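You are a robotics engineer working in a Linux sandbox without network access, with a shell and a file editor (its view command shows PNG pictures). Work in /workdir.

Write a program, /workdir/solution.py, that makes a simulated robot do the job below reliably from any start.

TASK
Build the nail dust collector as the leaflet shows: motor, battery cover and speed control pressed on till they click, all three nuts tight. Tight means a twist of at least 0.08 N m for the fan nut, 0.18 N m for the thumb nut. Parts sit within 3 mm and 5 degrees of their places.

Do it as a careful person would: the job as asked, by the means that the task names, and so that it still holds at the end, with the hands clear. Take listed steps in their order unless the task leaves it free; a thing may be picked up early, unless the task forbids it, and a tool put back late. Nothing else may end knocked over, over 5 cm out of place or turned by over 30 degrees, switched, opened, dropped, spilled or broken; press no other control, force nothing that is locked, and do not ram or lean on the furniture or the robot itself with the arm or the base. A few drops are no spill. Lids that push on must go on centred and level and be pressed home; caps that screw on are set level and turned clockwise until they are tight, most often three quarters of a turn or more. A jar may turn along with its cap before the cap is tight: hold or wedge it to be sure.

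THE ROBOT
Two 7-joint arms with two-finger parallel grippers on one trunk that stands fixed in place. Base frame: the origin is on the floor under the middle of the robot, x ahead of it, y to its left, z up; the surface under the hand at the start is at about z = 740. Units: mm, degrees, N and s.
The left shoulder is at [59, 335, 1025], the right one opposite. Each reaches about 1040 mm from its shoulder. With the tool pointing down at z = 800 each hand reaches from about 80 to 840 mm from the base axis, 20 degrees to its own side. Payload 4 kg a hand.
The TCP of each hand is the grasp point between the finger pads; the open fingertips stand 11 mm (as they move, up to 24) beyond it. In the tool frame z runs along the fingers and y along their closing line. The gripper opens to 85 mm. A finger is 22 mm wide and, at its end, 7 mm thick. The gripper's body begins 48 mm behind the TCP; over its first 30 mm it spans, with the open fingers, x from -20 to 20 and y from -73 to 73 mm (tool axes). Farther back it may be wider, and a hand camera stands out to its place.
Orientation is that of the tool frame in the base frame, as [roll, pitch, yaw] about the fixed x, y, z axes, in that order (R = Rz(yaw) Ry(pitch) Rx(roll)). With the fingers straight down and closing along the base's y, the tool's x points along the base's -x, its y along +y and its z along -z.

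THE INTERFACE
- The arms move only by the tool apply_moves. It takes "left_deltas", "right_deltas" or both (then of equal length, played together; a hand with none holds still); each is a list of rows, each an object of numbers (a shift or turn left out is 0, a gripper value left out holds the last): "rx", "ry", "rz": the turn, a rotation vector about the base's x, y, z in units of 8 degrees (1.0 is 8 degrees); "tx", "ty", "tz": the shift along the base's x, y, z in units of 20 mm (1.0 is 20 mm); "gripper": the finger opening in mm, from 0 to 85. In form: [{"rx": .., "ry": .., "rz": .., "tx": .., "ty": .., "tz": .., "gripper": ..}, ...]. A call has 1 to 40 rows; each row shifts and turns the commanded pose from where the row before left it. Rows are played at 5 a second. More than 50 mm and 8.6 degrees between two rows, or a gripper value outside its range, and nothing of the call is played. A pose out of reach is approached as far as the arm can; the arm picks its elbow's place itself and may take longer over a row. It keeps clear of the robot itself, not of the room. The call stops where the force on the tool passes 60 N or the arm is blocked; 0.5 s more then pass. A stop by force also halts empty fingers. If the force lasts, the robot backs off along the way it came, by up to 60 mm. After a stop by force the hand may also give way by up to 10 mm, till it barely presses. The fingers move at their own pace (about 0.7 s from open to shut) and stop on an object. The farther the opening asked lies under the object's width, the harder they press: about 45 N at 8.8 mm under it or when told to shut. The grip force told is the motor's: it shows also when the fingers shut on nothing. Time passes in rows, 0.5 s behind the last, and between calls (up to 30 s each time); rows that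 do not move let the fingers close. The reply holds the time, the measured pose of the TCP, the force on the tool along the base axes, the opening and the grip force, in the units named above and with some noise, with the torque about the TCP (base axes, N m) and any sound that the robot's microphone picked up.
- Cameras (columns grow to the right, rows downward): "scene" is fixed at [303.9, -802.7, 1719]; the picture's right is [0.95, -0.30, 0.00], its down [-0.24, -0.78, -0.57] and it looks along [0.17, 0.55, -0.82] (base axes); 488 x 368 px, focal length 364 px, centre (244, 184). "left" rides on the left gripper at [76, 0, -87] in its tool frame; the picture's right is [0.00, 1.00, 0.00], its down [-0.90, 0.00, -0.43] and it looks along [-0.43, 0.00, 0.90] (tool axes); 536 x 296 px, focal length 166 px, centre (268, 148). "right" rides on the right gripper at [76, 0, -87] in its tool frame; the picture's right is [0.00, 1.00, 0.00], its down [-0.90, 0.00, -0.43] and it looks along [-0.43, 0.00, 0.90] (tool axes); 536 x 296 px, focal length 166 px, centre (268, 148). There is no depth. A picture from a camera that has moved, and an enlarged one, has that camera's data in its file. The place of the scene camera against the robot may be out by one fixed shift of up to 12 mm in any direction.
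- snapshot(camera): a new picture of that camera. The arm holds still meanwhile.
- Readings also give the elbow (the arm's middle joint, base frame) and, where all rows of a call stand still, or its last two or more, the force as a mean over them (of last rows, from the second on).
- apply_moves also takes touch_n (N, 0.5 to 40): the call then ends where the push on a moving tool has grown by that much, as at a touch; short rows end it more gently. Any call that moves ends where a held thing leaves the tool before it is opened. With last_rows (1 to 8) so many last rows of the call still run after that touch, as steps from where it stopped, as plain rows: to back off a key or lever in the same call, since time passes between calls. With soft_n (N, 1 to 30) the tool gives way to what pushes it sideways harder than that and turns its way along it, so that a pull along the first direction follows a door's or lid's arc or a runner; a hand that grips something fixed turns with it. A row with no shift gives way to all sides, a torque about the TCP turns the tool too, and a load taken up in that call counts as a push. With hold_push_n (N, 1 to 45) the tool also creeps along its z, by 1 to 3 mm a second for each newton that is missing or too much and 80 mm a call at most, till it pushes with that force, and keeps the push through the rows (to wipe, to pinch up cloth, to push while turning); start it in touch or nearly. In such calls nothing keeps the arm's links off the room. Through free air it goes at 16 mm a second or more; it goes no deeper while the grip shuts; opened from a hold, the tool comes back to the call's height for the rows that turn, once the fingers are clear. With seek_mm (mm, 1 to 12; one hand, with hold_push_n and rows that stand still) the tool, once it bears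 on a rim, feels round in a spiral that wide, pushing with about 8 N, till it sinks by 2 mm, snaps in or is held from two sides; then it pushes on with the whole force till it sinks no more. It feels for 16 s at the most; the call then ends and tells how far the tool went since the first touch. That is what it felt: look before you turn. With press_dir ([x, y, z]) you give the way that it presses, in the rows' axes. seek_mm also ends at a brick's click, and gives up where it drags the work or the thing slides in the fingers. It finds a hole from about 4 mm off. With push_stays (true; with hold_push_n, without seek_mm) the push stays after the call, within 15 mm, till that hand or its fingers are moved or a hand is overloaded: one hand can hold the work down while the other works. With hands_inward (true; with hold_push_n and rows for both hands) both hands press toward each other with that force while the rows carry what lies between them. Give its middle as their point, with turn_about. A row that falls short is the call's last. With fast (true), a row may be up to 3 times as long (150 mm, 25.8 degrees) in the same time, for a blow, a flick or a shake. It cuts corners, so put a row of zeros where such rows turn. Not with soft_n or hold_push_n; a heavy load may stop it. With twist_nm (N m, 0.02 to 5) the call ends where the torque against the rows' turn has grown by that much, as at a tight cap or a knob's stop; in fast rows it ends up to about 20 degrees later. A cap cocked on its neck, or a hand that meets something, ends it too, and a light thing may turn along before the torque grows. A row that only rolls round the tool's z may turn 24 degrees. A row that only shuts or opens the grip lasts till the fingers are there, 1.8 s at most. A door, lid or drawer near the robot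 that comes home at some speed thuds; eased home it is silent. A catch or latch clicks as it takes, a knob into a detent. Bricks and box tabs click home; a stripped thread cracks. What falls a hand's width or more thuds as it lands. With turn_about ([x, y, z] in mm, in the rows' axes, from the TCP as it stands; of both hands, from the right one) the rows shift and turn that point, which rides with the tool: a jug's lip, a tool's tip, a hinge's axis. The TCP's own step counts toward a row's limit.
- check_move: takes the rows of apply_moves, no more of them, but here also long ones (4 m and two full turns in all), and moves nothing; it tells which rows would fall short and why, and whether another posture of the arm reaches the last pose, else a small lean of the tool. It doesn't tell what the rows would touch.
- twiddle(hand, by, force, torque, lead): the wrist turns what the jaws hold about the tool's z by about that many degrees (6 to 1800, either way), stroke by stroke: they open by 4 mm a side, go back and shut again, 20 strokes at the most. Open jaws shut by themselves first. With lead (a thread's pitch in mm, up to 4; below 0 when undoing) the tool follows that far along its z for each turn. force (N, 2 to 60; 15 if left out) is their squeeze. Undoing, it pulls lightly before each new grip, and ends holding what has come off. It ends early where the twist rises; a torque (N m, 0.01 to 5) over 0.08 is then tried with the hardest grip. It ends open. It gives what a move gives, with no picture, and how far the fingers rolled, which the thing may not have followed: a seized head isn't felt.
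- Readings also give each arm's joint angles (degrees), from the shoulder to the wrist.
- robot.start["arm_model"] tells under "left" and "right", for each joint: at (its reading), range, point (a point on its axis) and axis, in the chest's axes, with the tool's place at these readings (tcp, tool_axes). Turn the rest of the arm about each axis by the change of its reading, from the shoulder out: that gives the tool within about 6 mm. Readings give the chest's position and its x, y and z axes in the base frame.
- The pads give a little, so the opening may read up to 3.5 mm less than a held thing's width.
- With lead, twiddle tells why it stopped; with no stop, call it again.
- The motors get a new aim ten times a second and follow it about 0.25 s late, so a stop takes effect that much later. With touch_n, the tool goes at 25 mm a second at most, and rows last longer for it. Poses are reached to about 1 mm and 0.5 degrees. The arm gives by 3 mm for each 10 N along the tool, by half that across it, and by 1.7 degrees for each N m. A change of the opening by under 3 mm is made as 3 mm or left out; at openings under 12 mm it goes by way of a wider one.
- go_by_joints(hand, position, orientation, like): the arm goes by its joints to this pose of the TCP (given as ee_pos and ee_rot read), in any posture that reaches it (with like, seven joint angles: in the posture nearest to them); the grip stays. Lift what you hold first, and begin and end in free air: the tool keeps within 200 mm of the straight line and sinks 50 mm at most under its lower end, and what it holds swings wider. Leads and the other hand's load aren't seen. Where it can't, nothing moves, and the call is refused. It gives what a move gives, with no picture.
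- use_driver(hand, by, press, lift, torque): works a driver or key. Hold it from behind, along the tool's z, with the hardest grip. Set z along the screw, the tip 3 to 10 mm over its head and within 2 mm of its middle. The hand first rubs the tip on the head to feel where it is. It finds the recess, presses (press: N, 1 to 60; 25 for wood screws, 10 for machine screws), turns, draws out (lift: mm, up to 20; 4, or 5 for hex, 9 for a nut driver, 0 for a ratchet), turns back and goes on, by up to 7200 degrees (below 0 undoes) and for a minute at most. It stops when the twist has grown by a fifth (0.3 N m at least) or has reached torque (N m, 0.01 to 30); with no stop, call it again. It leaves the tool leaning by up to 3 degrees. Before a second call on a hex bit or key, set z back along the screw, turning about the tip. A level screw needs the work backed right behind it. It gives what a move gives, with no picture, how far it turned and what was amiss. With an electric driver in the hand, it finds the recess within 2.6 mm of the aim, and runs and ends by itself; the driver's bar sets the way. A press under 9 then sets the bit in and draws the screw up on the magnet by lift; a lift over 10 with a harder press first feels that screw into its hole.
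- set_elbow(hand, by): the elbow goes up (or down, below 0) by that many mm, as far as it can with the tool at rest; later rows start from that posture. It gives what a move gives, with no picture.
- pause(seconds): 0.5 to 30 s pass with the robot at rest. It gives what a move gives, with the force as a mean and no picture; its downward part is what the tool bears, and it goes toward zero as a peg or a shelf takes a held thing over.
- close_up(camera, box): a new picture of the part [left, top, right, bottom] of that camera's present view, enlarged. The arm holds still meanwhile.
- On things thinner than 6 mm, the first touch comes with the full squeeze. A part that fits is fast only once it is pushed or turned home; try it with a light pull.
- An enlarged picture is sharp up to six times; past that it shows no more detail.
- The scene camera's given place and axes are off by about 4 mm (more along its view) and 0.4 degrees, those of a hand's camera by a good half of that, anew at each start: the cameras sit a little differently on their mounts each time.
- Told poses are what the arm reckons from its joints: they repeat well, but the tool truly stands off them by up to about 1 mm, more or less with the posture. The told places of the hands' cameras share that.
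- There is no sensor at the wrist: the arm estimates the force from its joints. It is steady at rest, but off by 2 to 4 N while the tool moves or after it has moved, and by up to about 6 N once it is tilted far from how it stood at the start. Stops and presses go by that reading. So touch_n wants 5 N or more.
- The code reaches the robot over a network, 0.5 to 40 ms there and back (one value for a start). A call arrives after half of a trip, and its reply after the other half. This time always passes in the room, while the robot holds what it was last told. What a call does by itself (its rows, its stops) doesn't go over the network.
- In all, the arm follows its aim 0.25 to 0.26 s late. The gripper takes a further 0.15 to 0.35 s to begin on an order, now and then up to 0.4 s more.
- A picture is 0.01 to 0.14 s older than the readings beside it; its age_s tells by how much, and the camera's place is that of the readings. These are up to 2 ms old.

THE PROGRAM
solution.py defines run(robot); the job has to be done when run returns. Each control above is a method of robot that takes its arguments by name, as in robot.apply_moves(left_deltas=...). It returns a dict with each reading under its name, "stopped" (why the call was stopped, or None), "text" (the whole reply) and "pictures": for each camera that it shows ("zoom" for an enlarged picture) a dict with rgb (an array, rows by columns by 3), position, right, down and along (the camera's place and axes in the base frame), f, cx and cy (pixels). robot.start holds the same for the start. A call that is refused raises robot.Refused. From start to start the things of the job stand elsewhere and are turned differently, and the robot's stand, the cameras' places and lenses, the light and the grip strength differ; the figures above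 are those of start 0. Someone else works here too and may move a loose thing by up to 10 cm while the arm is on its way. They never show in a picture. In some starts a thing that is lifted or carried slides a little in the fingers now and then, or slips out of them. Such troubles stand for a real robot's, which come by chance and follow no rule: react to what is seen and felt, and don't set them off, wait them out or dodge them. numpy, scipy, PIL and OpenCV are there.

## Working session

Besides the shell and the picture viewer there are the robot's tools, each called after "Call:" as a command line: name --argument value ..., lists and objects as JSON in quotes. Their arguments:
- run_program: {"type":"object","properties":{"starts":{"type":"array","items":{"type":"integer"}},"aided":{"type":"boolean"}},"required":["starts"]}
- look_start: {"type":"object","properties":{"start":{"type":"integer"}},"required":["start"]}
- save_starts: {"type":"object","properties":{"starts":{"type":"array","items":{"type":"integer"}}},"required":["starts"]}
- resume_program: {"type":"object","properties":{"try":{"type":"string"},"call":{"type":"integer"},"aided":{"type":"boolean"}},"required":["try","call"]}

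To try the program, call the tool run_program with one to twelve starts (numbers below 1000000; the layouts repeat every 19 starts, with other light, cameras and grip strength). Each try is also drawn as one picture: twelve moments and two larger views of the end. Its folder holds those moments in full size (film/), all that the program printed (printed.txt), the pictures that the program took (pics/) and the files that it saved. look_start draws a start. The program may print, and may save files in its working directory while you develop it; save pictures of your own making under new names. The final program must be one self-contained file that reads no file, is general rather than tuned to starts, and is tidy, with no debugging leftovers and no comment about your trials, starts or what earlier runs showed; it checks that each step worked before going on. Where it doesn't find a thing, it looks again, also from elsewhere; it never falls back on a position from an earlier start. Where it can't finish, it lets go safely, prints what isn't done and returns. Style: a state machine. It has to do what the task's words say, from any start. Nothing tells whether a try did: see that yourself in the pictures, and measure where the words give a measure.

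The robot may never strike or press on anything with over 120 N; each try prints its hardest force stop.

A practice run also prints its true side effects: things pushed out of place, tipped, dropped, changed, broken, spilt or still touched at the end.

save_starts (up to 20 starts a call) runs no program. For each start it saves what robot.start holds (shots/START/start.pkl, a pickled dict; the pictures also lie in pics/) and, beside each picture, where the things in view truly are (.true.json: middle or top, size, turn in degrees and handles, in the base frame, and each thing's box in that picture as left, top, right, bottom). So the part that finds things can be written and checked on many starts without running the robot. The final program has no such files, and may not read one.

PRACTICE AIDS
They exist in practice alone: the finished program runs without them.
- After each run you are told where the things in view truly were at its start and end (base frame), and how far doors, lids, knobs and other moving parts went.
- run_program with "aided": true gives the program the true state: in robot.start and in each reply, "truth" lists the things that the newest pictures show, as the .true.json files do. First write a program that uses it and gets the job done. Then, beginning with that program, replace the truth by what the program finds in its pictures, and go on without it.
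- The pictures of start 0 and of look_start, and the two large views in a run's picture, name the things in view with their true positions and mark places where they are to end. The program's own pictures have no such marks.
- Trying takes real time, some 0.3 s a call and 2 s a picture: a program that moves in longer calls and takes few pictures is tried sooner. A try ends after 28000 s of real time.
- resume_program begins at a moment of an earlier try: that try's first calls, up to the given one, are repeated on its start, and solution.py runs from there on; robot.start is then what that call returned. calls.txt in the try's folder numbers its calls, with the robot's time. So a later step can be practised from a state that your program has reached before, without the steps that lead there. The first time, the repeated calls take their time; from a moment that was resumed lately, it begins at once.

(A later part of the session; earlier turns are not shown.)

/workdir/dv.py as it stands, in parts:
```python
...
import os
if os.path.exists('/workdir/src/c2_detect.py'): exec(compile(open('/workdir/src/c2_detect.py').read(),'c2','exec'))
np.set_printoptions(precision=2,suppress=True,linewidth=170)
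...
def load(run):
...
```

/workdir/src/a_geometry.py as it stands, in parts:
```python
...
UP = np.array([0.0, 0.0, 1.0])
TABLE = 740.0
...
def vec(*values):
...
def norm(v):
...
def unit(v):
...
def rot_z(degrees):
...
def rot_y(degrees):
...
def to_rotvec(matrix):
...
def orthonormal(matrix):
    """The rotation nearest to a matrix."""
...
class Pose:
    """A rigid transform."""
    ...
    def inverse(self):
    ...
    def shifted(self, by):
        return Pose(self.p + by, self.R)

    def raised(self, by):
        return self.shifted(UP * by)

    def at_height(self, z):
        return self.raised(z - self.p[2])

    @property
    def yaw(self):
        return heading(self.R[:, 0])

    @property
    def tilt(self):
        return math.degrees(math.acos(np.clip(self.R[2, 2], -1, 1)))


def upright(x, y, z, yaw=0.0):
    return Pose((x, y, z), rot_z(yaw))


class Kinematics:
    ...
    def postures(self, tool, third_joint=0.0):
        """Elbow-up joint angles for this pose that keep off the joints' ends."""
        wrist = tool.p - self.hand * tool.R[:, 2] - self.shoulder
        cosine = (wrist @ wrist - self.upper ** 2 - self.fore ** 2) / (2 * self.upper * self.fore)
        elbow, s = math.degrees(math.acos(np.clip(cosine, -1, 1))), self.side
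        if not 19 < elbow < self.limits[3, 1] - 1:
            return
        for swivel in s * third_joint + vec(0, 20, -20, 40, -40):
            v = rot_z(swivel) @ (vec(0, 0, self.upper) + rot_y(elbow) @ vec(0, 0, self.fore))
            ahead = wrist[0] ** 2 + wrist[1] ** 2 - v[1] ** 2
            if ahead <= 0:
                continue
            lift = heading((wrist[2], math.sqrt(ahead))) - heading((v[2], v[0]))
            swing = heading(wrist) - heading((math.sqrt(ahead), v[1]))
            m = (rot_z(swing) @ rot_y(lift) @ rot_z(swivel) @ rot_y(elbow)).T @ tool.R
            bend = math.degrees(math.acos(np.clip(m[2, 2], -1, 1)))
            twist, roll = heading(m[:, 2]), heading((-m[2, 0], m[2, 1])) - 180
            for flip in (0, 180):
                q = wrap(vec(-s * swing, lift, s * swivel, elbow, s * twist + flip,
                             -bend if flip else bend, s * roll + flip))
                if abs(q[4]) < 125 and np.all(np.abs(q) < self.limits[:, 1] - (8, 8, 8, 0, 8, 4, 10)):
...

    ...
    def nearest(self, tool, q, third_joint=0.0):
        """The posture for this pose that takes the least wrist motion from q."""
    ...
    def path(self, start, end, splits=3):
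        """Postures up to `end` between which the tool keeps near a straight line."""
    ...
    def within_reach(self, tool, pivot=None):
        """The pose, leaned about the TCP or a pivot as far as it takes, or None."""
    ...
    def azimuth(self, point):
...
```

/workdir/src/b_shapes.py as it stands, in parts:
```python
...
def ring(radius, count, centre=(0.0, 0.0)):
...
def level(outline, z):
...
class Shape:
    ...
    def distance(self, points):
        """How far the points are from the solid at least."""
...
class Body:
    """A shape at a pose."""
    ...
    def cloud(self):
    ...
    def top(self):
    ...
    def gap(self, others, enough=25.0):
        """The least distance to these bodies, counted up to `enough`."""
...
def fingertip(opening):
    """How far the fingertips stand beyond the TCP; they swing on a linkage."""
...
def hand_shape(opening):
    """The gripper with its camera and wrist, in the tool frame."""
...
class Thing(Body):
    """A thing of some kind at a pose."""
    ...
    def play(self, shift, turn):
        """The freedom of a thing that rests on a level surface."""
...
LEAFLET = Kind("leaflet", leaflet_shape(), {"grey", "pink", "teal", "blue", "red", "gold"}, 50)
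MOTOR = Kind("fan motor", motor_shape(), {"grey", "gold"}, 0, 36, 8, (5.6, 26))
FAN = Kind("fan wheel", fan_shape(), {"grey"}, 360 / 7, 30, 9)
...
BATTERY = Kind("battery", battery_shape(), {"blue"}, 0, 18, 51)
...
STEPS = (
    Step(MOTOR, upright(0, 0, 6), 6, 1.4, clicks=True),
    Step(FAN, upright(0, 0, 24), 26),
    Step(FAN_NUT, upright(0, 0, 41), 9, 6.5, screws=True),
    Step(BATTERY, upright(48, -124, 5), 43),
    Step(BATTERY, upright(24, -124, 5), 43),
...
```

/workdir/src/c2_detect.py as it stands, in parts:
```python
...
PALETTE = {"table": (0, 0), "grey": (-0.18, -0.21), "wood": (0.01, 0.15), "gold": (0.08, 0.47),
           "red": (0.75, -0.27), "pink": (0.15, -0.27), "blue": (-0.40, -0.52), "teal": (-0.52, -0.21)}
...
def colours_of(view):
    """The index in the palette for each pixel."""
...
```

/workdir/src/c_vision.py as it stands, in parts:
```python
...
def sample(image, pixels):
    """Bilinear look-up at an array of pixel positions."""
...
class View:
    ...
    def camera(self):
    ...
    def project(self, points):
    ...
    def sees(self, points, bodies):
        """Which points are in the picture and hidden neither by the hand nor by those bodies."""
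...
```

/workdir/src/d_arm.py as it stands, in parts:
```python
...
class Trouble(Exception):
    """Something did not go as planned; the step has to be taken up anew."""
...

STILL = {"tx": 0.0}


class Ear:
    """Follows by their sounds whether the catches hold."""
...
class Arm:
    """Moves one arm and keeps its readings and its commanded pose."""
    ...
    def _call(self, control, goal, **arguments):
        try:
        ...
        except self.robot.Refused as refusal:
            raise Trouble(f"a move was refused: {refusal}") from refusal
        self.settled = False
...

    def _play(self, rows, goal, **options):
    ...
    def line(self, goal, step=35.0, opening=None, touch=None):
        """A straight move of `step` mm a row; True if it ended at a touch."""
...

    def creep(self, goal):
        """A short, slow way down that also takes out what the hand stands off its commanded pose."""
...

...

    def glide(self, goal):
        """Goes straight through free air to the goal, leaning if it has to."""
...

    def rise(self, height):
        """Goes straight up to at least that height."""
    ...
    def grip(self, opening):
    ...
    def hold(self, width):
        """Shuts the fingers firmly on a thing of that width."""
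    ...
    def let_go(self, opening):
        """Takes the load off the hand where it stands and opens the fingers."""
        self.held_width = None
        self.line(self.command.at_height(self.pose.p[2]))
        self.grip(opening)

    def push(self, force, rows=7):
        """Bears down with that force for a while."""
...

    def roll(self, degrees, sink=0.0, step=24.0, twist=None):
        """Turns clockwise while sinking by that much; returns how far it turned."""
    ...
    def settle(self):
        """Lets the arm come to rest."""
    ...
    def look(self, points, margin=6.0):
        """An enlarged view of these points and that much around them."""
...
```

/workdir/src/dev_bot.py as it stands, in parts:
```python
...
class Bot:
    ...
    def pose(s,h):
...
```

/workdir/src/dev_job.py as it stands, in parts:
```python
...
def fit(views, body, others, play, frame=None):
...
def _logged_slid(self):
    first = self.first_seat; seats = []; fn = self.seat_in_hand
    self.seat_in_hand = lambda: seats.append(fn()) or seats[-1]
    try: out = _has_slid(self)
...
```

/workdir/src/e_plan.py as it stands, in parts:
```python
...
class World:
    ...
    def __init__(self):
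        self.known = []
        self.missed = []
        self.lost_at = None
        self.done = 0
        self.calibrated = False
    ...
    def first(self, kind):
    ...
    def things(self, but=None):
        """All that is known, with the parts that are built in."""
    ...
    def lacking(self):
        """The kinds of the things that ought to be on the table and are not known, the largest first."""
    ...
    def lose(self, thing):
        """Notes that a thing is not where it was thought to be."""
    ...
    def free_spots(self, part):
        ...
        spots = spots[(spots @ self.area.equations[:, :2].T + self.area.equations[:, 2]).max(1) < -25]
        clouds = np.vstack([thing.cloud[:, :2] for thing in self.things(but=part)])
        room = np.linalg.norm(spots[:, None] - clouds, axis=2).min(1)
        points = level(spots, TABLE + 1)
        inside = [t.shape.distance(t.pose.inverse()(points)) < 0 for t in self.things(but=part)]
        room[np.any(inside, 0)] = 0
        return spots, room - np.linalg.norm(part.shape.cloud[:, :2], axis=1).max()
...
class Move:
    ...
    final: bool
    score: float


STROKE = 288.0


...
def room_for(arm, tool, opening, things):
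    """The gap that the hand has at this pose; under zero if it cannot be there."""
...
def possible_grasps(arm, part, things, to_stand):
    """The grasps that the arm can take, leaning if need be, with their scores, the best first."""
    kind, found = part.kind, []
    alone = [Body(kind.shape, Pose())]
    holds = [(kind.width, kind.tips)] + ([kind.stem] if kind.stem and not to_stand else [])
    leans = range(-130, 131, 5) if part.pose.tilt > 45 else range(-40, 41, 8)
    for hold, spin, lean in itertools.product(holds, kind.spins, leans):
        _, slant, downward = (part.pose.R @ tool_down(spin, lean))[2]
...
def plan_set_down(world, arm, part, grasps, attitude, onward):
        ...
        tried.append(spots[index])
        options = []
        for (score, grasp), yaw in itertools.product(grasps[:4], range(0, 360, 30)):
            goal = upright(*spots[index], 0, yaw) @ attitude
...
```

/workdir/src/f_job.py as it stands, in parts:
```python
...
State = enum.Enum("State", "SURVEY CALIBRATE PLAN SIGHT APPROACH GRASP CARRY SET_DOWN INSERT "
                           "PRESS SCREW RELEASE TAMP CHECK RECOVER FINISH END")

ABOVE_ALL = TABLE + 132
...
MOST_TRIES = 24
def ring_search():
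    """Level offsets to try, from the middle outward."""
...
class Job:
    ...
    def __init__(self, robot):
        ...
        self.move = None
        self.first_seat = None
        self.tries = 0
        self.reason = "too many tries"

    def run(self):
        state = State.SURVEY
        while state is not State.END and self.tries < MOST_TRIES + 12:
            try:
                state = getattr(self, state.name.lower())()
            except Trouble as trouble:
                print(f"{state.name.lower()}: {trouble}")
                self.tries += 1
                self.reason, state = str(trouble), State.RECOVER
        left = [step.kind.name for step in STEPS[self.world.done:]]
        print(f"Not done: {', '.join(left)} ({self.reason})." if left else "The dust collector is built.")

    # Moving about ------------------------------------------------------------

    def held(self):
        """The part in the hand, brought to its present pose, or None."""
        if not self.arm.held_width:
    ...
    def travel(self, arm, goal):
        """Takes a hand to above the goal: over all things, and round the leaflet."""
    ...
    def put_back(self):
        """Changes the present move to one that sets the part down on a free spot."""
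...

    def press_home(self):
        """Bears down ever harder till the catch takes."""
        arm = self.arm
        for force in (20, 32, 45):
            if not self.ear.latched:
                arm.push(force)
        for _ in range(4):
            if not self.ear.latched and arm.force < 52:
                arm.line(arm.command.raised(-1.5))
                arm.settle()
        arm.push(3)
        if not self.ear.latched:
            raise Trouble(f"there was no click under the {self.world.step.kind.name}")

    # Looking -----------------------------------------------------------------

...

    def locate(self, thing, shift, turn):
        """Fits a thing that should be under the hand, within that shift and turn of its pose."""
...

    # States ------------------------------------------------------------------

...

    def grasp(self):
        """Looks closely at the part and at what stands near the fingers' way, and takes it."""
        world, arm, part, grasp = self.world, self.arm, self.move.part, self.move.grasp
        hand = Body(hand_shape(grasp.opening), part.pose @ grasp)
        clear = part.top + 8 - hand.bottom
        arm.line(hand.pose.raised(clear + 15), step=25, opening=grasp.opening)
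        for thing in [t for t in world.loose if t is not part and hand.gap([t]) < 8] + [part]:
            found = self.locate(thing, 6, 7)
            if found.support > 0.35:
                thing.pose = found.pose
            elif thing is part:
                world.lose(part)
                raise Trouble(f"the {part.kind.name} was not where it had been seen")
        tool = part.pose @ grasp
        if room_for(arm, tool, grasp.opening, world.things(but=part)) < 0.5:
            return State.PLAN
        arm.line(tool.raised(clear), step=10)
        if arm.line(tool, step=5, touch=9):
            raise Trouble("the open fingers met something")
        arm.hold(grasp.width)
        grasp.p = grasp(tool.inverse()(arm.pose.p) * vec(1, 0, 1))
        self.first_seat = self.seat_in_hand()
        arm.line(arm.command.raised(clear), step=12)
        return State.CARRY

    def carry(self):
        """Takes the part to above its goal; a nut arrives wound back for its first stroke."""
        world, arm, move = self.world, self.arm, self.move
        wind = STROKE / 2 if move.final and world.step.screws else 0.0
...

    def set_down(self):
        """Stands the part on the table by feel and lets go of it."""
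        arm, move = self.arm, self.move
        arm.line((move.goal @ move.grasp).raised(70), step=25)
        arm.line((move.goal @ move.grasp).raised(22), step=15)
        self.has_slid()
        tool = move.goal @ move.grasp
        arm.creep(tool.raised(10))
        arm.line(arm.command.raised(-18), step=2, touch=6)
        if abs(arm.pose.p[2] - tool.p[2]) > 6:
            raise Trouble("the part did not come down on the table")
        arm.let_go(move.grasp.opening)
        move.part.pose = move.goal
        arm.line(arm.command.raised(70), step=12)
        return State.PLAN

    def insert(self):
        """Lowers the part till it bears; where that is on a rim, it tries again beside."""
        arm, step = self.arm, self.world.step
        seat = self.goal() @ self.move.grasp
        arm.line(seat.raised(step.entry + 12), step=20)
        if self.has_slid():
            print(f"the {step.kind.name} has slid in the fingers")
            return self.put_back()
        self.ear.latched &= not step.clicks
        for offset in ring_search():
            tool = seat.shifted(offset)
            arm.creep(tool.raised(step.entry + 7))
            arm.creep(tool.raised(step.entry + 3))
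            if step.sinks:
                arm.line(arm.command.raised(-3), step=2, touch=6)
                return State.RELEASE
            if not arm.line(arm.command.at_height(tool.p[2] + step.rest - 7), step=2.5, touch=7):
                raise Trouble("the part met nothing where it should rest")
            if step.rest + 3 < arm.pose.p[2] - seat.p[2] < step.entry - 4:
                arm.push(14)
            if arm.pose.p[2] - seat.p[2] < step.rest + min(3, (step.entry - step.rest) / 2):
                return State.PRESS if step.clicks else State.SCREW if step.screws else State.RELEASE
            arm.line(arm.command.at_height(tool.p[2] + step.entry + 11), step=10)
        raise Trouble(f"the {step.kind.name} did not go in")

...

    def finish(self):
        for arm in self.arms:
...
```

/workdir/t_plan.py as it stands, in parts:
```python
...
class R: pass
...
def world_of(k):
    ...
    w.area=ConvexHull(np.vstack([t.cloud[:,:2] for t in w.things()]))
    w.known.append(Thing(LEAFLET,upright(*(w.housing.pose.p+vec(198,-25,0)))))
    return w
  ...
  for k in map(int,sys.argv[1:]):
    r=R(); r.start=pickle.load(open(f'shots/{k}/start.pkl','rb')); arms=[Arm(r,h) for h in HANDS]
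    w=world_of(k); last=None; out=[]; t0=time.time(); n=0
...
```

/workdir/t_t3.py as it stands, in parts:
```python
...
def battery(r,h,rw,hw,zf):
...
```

```bash
cd /workdir && python3 - <<'E'
import re
def sub(f,a,b,n=1):
    s=open(f).read(); assert s.count(a)>=1,(f,a); open(f,'w').write(s.replace(a,b) if n==0 else s.replace(a,b,n))
# geometry: keep to the arm's own side
sub('src/a_geometry.py','''        """Elbow-up joint angles for this pose that keep off the joints' ends."""
        wrist = tool.p - self.hand * tool.R[:, 2] - self.shoulder
''','''        """Elbow-up joint angles for this pose that keep off the joints' ends and the other arm."""
        wrist = tool.p - self.hand * tool.R[:, 2]
        other = self.shoulder * vec(1, -1, 1)
        if min(norm((point - other)[:2]) for point in (wrist, tool.p)) < 340:
            return
        wrist = wrist - self.shoulder
''')
# shapes
sub('src/b_shapes.py','''    @property
    def spins(self):''','''    @property
    def shoulder(self):
        """The opening of the fingers and the height at which their tips can press on it."""
        return {MOTOR: (14, 18), FAN: (14, 17)}.get(self, (0, self.shape.cloud[:, 2].max()))

    @property
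    def spins(self):''')
# arm
s=open('src/d_arm.py').read()
a=s.index('    def creep(self, goal):'); b=s.index('    def glide(self, goal):')
s=s[:a]+'''    def lower(self, goal, opening=None):
        """Goes down gently to a pose on the way to which nothing should be met."""
        if self.line(goal, step=5, opening=opening, touch=10):
            raise Trouble("the hand met something on its way down")

    def creep(self, goal):
        """A short way down that also takes out half of what the hand stands off its commanded pose."""
        self.lower(goal.shifted((self.command.p - self.pose.p) * vec(0.5, 0.5, 0)))

    def jump(self, goal):
        """Goes through free air to the goal, leaning if it has to: by the joints, or else straight."""
        goal = self.kinematics.within_reach(goal)
        if goal is None:
            raise Trouble("a pose was out of reach")
        *between, last = self.kinematics.path(self.joints, self.kinematics.nearest(goal, self.joints))
        try:
            for tool, q in [(self.kinematics.tool(q), q) for q in between] + [(goal, last)]:
                angles = Rotation.from_matrix(tool.R).as_euler("xyz", True)
                self._call(self.robot.go_by_joints, tool, hand=self.name, position=tool.p.tolist(),
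                           orientation=angles.tolist(), like=q.tolist())
        except Refusal:
            self.line(goal, step=25)

'''+s[b:]
a=s.index('    def push(self, force'); b=s.index('    def roll(self')
s=s[:a]+'''    @property
    def bearing(self):
        """The way to drive the hand for a straight push; the arm gives outward under its load."""
        return -UP - 0.33 * rot_z(self.kinematics.azimuth(self.pose.p))[:, 0]

    def push(self, force):
        """Bears straight down with that force for a while."""
        self._play([STILL] * 7, self.command, hold_push_n=force, press_dir=unit(self.bearing).tolist())
        depth = self.command.p[2] - self.pose.p[2] + GIVE * max(self.force, 0.0)
        self.command = self.command.shifted(self.bearing * depth)

'''+s[b:]
s=s.replace('''STILL = {"tx": 0.0}
''','''class Refusal(Trouble):
    """The robot would not play a move."""


STILL = {"tx": 0.0}
GIVE = 0.5  # how far the hand gives way for each newton that it bears
''').replace('raise Trouble(f"a move was refused','raise Refusal(f"a move was refused')
s=s.replace('''        """Takes the load off the hand where it stands and opens the fingers."""
        self.held_width = None
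        self.line(self.command.at_height(self.pose.p[2]))
''','''        """Takes the load off the hand where it stands and opens the fingers."""
        self.held_width = None
        self.line(self.command.shifted(self.bearing * (self.command.p[2] - self.pose.p[2])))
''')
open('src/d_arm.py','w').write(s)
# plan
sub('src/e_plan.py','''        self.missed = []
        self.lost_at''','''        self.missed = []
        self.shunned = []
        self.lost_at''')
sub('src/e_plan.py','''        clouds = np.vstack([thing.cloud[:, :2] for thing in self.things(but=part)])
        room = np.linalg.norm(spots[:, None] - clouds, axis=2).min(1)
        points = level(spots, TABLE + 1)
        inside = [t.shape.distance(t.pose.inverse()(points)) < 0 for t in self.things(but=part)]
''','''        taken = self.things(but=part) + self.shunned + [t for t in self.missed if t.kind in self.lacking()]
        room = np.linalg.norm(spots[:, None] - np.vstack([t.cloud[:, :2] for t in taken]), axis=2).min(1)
        inside = [t.shape.distance(t.pose.inverse()(level(spots, TABLE + 1))) < 0 for t in taken]
''')
sub('src/e_plan.py','''    leans = range(-130, 131, 5) if part.pose.tilt > 45 else range(-40, 41, 8)
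''','''    lying = part.pose.tilt > 45
    leans = range(0 if to_stand else -130, 131, 5) if lying else range(-40, 41, 8)
''')
sub('src/e_plan.py','''    """The grasps that the arm can take, leaning if need be, with their scores, the best first."""
''','''    """The grasps that the arm can take, leaning if need be, with their scores, the best first.

    A lying part that is to be stood up is taken with the camera facing its top.
    """
''')
sub('src/e_plan.py','''        options = []
        for (score, grasp), yaw''','''        options = []
        for (score, grasp), yaw''')
# detect: polarity
open('src/c2_detect.py','a').write('''

def shows_minus(view, battery):
    """Whether the end taken for the battery's top is its minus pole, which is as blue as its sleeve."""
    face = battery.pose(level(np.vstack([ring(3, 8), ring(5, 12)]), 64))
    facing = unit(view.camera.p - face[0]) @ battery.pose.R[:, 2] > 0.25
    blue = np.float32(colours_of(view) == list(PALETTE).index("blue"))
    return facing and view.sees(face, []).all() and sample(blue, view.project(face)).mean() > 0.6
''')
E
python3 - <<'E'
s=open('/workdir/src/f_job.py').read()
def between(a,b,new):
    global s
    i=s.index(a); j=s.index(b,i); s=s[:i]+new+s[j:]
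s=s.replace('''"PRESS SCREW RELEASE TAMP CHECK RECOVER FINISH END")''','''"SCREW RELEASE TAMP CHECK RECOVER RESUME FINISH END")''')
between('        self.first_seat = None','    # Moving about','''        self.first_seat = None
        self.thread_left = 0.0
        self.tries = 0
        self.reason = "too many tries"

    def run(self):
        state = State.SURVEY
        while state is not State.END and self.tries < MOST_TRIES + 12:
            try:
                state = getattr(self, state.name.lower())()
            except (Trouble, ValueError, cv2.error) as trouble:
                print(f"{state.name.lower()}: {trouble}")
                if isinstance(trouble, Slipped):
                    self.move.part.pose = self.arm.pose @ self.move.grasp.inverse()
                self.tries += 1
                self.reason, state = str(trouble), State.RECOVER
        left = [step.kind.name for step in STEPS[self.world.done:]]
        print(f"Not done: {', '.join(left)} ({self.reason})." if left else "The dust collector is built.")

''')
between('    def press_home(self):','    # Looking','''    def press_home(self):
        """Bears down ever harder till the catch takes."""
        arm = self.arm
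        for force in (20, 28, 36, 45):
            if not self.ear.latched:
                arm.push(force)
        for _ in range(4):
            if not self.ear.latched and arm.force < 52:
                arm.line(arm.command.shifted(arm.bearing * 1.5))
                arm.settle()
        arm.push(3)
        if not self.ear.latched:
            raise Trouble(f"there was no click under the {self.world.step.kind.name}")

''')
between('    def locate(self, thing','    # States','''    def locate(self, thing, play):
        """Fits a thing that should be under the hand, within that play of its pose."""
        view = self.arm.look(thing.cloud, max(play[:3]) + 4)
        self.held()
        return view, fit([view], thing, self.world.things(but=thing), play)

    def locate_housing(self):
        """Makes sure of the housing's pose from above it, unless too much of it is hidden."""
        housing = self.world.housing
        _, found = self.locate(housing, housing.play(8, 3))
        if found.seen > 0.25 and found.support < 0.5:
            self.world.lose(housing)
            raise Trouble("the housing was not where it had been")
        if found.seen > 0.25:
            housing.pose = found.pose

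    def seat_in_hand(self, searching):
        """The pose in the tool frame at which the held part is seen; far from the expected one if clearly so."""
        self.arm.settle()
        part, tool = self.held(), self.arm.pose
        view = self.arm.look(part.cloud[np.linalg.norm(part.cloud - tool.p, axis=1) < 95], 10)
        if searching:
            part = Thing(part.kind, tool @ self.first_seat)
        found = fit([view], part, [], (1.2, 0.6, 1.2, 0, 2, 0), tool)
        far = fit([view], part, [], (9, 0.6, 9, 0, 16, 0), tool) if searching else found
        return tool.inverse() @ (far if far.support > found.support + 0.1 else found).pose

    def has_slid(self):
        """Whether the part sits otherwise in the fingers than at first; the grasp is then corrected."""
        seat, grasp = self.seat_in_hand(True), self.move.grasp
        slide = seat @ self.first_seat.inverse()
        if norm(slide.p) < 2.5 and norm(to_rotvec(slide.R)) < 2.5:
            return False
        corrected = grasp @ slide.inverse()
        grasp.p, grasp.R, self.first_seat = corrected.p, orthonormal(corrected.R), seat
        return True

''')
between('    def grasp(self):','    def carry(self):','''    def grasp(self):
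        """Looks closely at the part and at what stands near the fingers' way, and takes it."""
        world, arm, part, grasp = self.world, self.arm, self.move.part, self.move.grasp
        hand = Body(hand_shape(grasp.opening), part.pose @ grasp)
        clear = part.top + 8 - hand.bottom
        arm.lower(hand.pose.raised(clear + 15), grasp.opening)
        for thing in [t for t in world.loose if t is not part and hand.gap([t]) < 8] + [part]:
            view, found = self.locate(thing, thing.play(6, 7))
            if found.support > 0.35:
                thing.pose = found.pose
            elif thing is part:
                world.lose(part)
                raise Trouble(f"the {part.kind.name} was not where it had been seen")
        if part.kind is BATTERY and part.pose.tilt > 45 and shows_minus(view, part):
            part.pose = part.pose @ Pose(UP * 64, rot_y(180))
            return State.PLAN
        tool = part.pose @ grasp
        if room_for(arm, tool, grasp.opening, world.things(but=part)) < 0.5:
            return State.PLAN
        arm.lower(tool.raised(clear))
        arm.lower(tool)
        arm.hold(grasp.width)
        grasp.p = grasp(tool.inverse()(arm.pose.p) * vec(1, 0, 1))
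        self.first_seat = self.seat_in_hand(False)
        arm.line(arm.command.raised(clear), step=12)
        return State.CARRY

''')
between('    def set_down(self):','    def finish(self):','''    def set_down(self):
        """Stands the part on the table by feel and lets go of it."""
        world, arm, move = self.world, self.arm, self.move
        world.shunned.append(Thing(move.part.kind, move.goal))
        arm.line((move.goal @ move.grasp).raised(85), step=25)
        arm.lower((move.goal @ move.grasp).raised(22))
        self.has_slid()
        tool = move.goal @ move.grasp
        arm.creep(tool.raised(10))
        arm.line(arm.command.raised(-18), step=2, touch=6)
        if abs(arm.pose.p[2] - tool.p[2]) > 6:
            raise Trouble("the part did not come down on the table")
        arm.let_go(move.grasp.opening)
        world.shunned.pop()
        move.part.pose = move.goal
        arm.line(arm.command.raised(70), step=12)
        return State.PLAN

    def insert(self):
        """Lowers the part till it bears; where that is on a rim, it tries again beside."""
        arm, step = self.arm, self.world.step
        seat = self.goal() @ self.move.grasp
        arm.lower(seat.raised(step.entry + 14))
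        if self.has_slid():
            print(f"the {step.kind.name} has slid in the fingers")
            return self.put_back()
        self.ear.latched, self.thread_left = not step.clicks, step.rest
        for offset in ring_search():
            tool = seat.shifted(offset)
            arm.creep(tool.raised(step.entry + 8))
            arm.creep(tool.raised(step.entry + 4))
            if step.sinks:
                arm.line(arm.command.raised(-4), step=2, touch=6)
                return State.RELEASE
            if not arm.line(arm.command.at_height(tool.p[2] + step.rest - 7), step=2.5, touch=7):
                raise Trouble("the part met nothing where it should rest")
            if step.rest + 3 < arm.pose.p[2] - seat.p[2] < step.entry - 4:
                arm.push(14)
            if arm.pose.p[2] - seat.p[2] < step.rest + min(3, (step.entry - step.rest) / 2):
                return State.SCREW if step.screws else State.RELEASE
            arm.line(arm.command.at_height(tool.p[2] + step.entry + 12), step=10)
        raise Trouble(f"the {step.kind.name} did not go in")

    def screw(self):
        """Turns the nut stroke by stroke till its twist has stopped the hand twice running."""
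        arm, move = self.arm, self.move
        move.placed = True
        start, turns, stops = arm.command.at_height(arm.pose.p[2]), 0.0, 0
        while turns < self.thread_left + 3:
            brisk = turns < self.thread_left - 2.3
            arm.line(start.raised(-min(turns, self.thread_left)).shifted(arm.bearing * 5 * GIVE))
            went = arm.roll(STROKE, STROKE / 360, *((24, 0.45) if brisk else (8, 0.28)))
            turns += went / 360
            stops = 0 if not arm.stopped else stops + 1 if went < 40 else 1
            if stops >= (2 if turns > self.thread_left - 1.2 else 4):
                return State.RELEASE
            arm.let_go(move.grasp.width + 8)
            arm.roll(-went)
            arm.line(start.raised(-min(turns, self.thread_left)))
            arm.hold(move.grasp.width)
            if not self.ear.latched:
                self.press_home()
        raise Trouble(f"the {move.part.kind.name} did not get tight")

    def release(self):
        """Lets go of the part in its place and draws the fingers off it."""
        arm, step, move = self.arm, self.world.step, self.move
        move.placed = True
        if arm.force > 9:
            arm.push(3)
        arm.let_go(move.grasp.opening - 6 * (not step.sinks))
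        move.part.pose = self.goal()
        arm.line(arm.command.at_height(move.part.top + step.rest + fingertip(0) + 8), step=10)
        return State.TAMP if step.clicks or step.sinks or not self.ear.latched else State.CHECK

    def tamp(self):
        """Presses on the part with the fingertips till it is down and latched."""
        arm, step = self.arm, self.world.step
        opening, height = step.kind.shoulder
        down = self.goal().p[2] + height + fingertip(opening)
        arm.grip(opening)
        arm.line(arm.command.at_height(down - 6), step=2.5, touch=6)
        if not self.ear.latched:
            self.press_home()
        if step.clicks or arm.pose.p[2] > down + 2:
            arm.push(15)
            arm.push(3)
        high = arm.pose.p[2] - down
        arm.line(arm.command.at_height(self.move.part.top + fingertip(0) + 25), step=10)
        arm.grip(60)
        if abs(high) > 3:
            raise Trouble(f"the {step.kind.name} did not go down")
        return State.CHECK

    def check(self):
        """Looks whether the part sits in its place."""
        world, part = self.world, self.move.part
        self.arm.rise(ABOVE_ALL + 25)
        self.locate_housing()
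        part.pose = self.goal()
        _, found = self.locate(part, part.play(5, 8))
        if found.support < 0.3:
            raise Trouble(f"the {part.kind.name} was not seen in its place")
        print(f"the {part.kind.name} is in")
        world.known.remove(part)
        world.done += 1
        self.tries = 0
        return State.PLAN

    def recover(self):
        """Gets the hand clear after a trouble, and puts back what it still holds."""
        arm, move = self.arm, self.move
        if arm.held_width and self.tries > MOST_TRIES + 6:
            arm.line(arm.command.at_height(TABLE), step=5, touch=6)
            arm.let_go(move.grasp.opening)
        low = arm.held_width and arm.pose.p[2] < ABOVE_ALL
        if arm.held_width and move.placed or low and arm.line(arm.command.raised(45), step=5, touch=10):
            arm.let_go(move.grasp.opening - 6)
        if arm.held_width:
            return self.put_back()
        if move and arm.opening > move.grasp.width - 5:
            arm.grip(max(arm.opening, move.grasp.opening - 6))
        arm.rise(ABOVE_ALL + 25)
        at_place = move and move.final and self.world.housing and norm((arm.pose.p - self.goal().p)[:2]) < 25
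        if at_place and self.tries < MOST_TRIES:
            return State.RESUME
        if move:
            self.world.lose(move.part)
        return State.PLAN

    def resume(self):
        """Looks whether the part has stayed at its place, and takes up its fastening again."""
        arm, step, move = self.arm, self.world.step, self.move
        arm.grip(move.grasp.opening)
        self.travel(arm, self.goal() @ upright(0, 0, 0, -STROKE / 2 * step.screws) @ move.grasp)
        if step.screws:
            arm.roll(-STROKE / 2)
        self.locate_housing()
        move.part.pose = self.goal().raised(step.rest / 2)
        _, found = self.locate(move.part, (0.3, 0.3, step.rest / 2 + 1, 0, 0, step.kind.turn / 2 * step.kind.round))
        if found.support < 0.5 or norm((found.pose.p - self.goal().p)[:2]) > 2.5:
            self.world.lose(move.part)
            return State.PLAN
        self.thread_left = float(np.clip(found.pose.p[2] - self.goal().p[2], 0, step.rest))
        self.ear.latched &= move.placed or not step.clicks
        move.part.pose, move.placed = self.goal(), True
        if not step.screws:
            arm.lower((self.goal() @ move.grasp).at_height(move.part.top + step.rest + fingertip(0) + 8))
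            return State.TAMP
        arm.lower((self.goal() @ move.grasp).raised(self.thread_left))
        arm.hold(move.grasp.width)
        return State.SCREW

''')
open('/workdir/src/f_job.py','w').write(s)
s=open('/workdir/src/e_plan.py').read()
s=s.replace('''    score: float


STROKE''','''    score: float
    placed: bool = False


STROKE''')
open('/workdir/src/e_plan.py','w').write(s)
s=open('/workdir/src/dev_job.py').read()
s=s.replace("self.seat_in_hand = lambda: seats.append(fn()) or seats[-1]","self.seat_in_hand = lambda x: seats.append(fn(x)) or seats[-1]")
open('/workdir/src/dev_job.py','w').write(s)
s=open('/workdir/t_plan.py').read()
s=s.replace("w.known.append(Thing(LEAFLET","w.calibrated=True; w.known.append(Thing(LEAFLET").replace("Arm(r,h)","Arm(r,h,Ear())")
open('/workdir/t_plan.py','w').write(s)
E
cd /workdir; ./build.sh dev; (python3 t_plan.py 0 1 2 3 4 5 6 7 8 9 > v/p1.txt 2>&1 &  python3 t_plan.py 10 11 12 13 14 15 16 17 18 > v/p2.txt 2>&1; wait); cat v/p1.txt v/p2.txt | cut -c1-330
```

```text
1969 solution.py
0 14s [fan motor L lean 40>130 w36 room 5 to 532,76] [fan motor L lean 40>50 w36 room 14 to 582,51] fanL14/6.4 fanL14/9.6 fanL14/9.6 batR14/8.3 batR14/4.8 batR14/4.0 batR14/6.6 speR14/4.1 filR14/14.0 filR14/14.0 griL14/7.9 thuL14/9.4 thuR11/9.4 wriR14/3.0
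1 9s [fan motor L lean 40>50 w36 room 14 to 536,441] fanL14 fanL14 fanL14 batL14 batR14 [battery R lean 8>8 w18 room 14 to 586,-309] batR14 batR14 speR14 filR14 filR14 griL14 thuL14 thuL14 wriR14
2 8s [fan motor L lean 40>50 w36 room 14 to 400,324] fanL14 fanL14 fanL14 batL14 batL14 batR14 batR14 speL14 filL14 filR14 griL14 thuL14 thuL14 wriR14
3 17s [fan motor L lean 0>90 w36 room 14 to 436,242] [fan motor L lean 35>55 w36 room 14 to 436,242] fanL14 fanL14 fanR14 batR14 batR14 batL14 batR14 speR14 filR14 filR14 griL14 thuL14 thuR14 wriR14
4 16s [fan motor L lean 33>120 w36 room 6 to 527,50] [fan motor L lean 35>55 w36 room 14 to 452,25] fanR14 fanR14 fanR14 batR14 batR14 batR9 [battery cover R lean 8>8 w34 room 14 to 752,-525] batR14 speR14 filR14 filR14 [grille L lean 0>0 w6 room 14 to 552,175] griR14 thuR14 thuR14 wriR14
5 28s [fan motor R lean 29>115 w6 room 3 to 513,132] [fan motor L lean 40>50 w36 room 14 to 513,132] fanR14 [fan wheel R lean 8>8 w30 room 14 to 488,207] fanR14 fanR14 batR14 [battery R lean 8>8 w18 room 14 to 688,-368] batR14 [battery R lean 32>32 w18 room 14 to 738,-368] batR14 batR14 speR14 filR14 filR14 [grille L lean 0>0 w6
6 9s [fan motor L lean 45>45 w36 room 14 to 446,98] fanL14 fanL14 fanL14 batR14 batR14 batR9 batR14 speR14 filR14 filR14 griL14 thuL14 thuR14 wriR14
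7 15s [fan motor L lean 40>50 w36 room 14 to 478,199] fanL14 fanL14 fanL14 batR14 batR14 [battery R lean 8>8 w18 room 14 to 753,-276] batR14 batR13 speR14 filR14 filR14 griL14 thuL14 thuR14 [wrist pad R lean 8>8 w42 room 14 to 503,-351] wriR14
8 20s [fan motor L lean 0>90 w36 room 14 to 338,-19] [fan motor L lean 35>55 w36 room 14 to 388,-69] fanL14 fanL14 fanL14 batL14 batL14 batR14 batR14 speR14 filR14 filR14 griL14 thuR14 thuL14 wriR14
9 9s [fan motor L lean 29>65 w36 room 9 to 395,59] fanL14 fanL14 fanL14 batR14 batR14 batR14 batR14 speR14 filR14 filR14 griL14 thuR14 thuL14 wriR14
10 7s [fan motor R lean 30>60 w36 room 14 to 429,98] fanR14 fanL14 fanL14 batR14 batR14 batR14 batR14 speR14 filR14 filR14 griR14 thuR14 thuR14 wriR14
11 13s [fan motor R lean 0>90 w36 room 14 to 463,190] [fan motor L lean 40>50 w36 room 14 to 463,190] fanL14 fanL14 fanL14 batL14 batR14 batR14 batR14 speR14 filR14 filR14 griL14 thuL14 thuL14 wriR14
12 7s [fan motor L lean 45>45 w36 room 14 to 512,182] fanL14 fanL14 fanL13 batR14 batR14 batR14 batR14 speR14 filR14 filR14 griL14 thuL14 thuR14 wriR14
13 7s [fan motor L lean 33>60 w36 room 4 to 479,163] fanL14 fanL14 fanL14 batL14 batL14 batR14 batR14 speR14 filR14 filR14 griL14 (thumb nut unseen) (thumb nut unseen) wriR14
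14 9s [fan motor L lean 45>45 w36 room 14 to 471,259] fanL14 fanL14 [fan nut R lean 8>8 w25 room 14 to 471,259] fanR14 batR14 batR14 batR14 [battery cover R lean 8>8 w34 room 14 to 721,-391] batR14 speR14 filR14 filR14 griL14 thuL8 thuR5 wriR14
15 8s [fan motor L lean 25>65 w36 room 11 to 435,191] fanL14 fanL14 fanL14 batL14 batR14 batR14 batR14 speL14 filL14 filR14 griL14 thuL14 thuL14 wriR14
16 11s [fan motor L lean 40>50 w36 room 14 to 425,166] fanL14 fanL14 fanL3 batL14 batR14 batR14 batR14 speR13 filR14 filR14 griL14 thuL14 thuL7 wriR14
17 26s [fan motor R lean 16>95 w36 room 9 to 416,105] [fan motor L lean 35>55 w36 room 14 to 416,105] fanL14 fanL14 fanL14 batR14 batR14 [battery L lean 8>8 w18 room 14 to 516,280] batL14 batR14 speR14 [filter R lean 0>0 w6 room 14 to 416,280] filL14 filR14 griL14 thuL14 thuL14 wriL14
18 15s [fan motor R lean 25>65 w36 room 11 to 439,136] fanR14 fanL14 fanL12 batR14 batR14 [battery R lean 8>8 w18 room 14 to 439,86] batR14 batR14 speR14 filL14 filR14 griL14 thuL14 thuL14 wriR14
```

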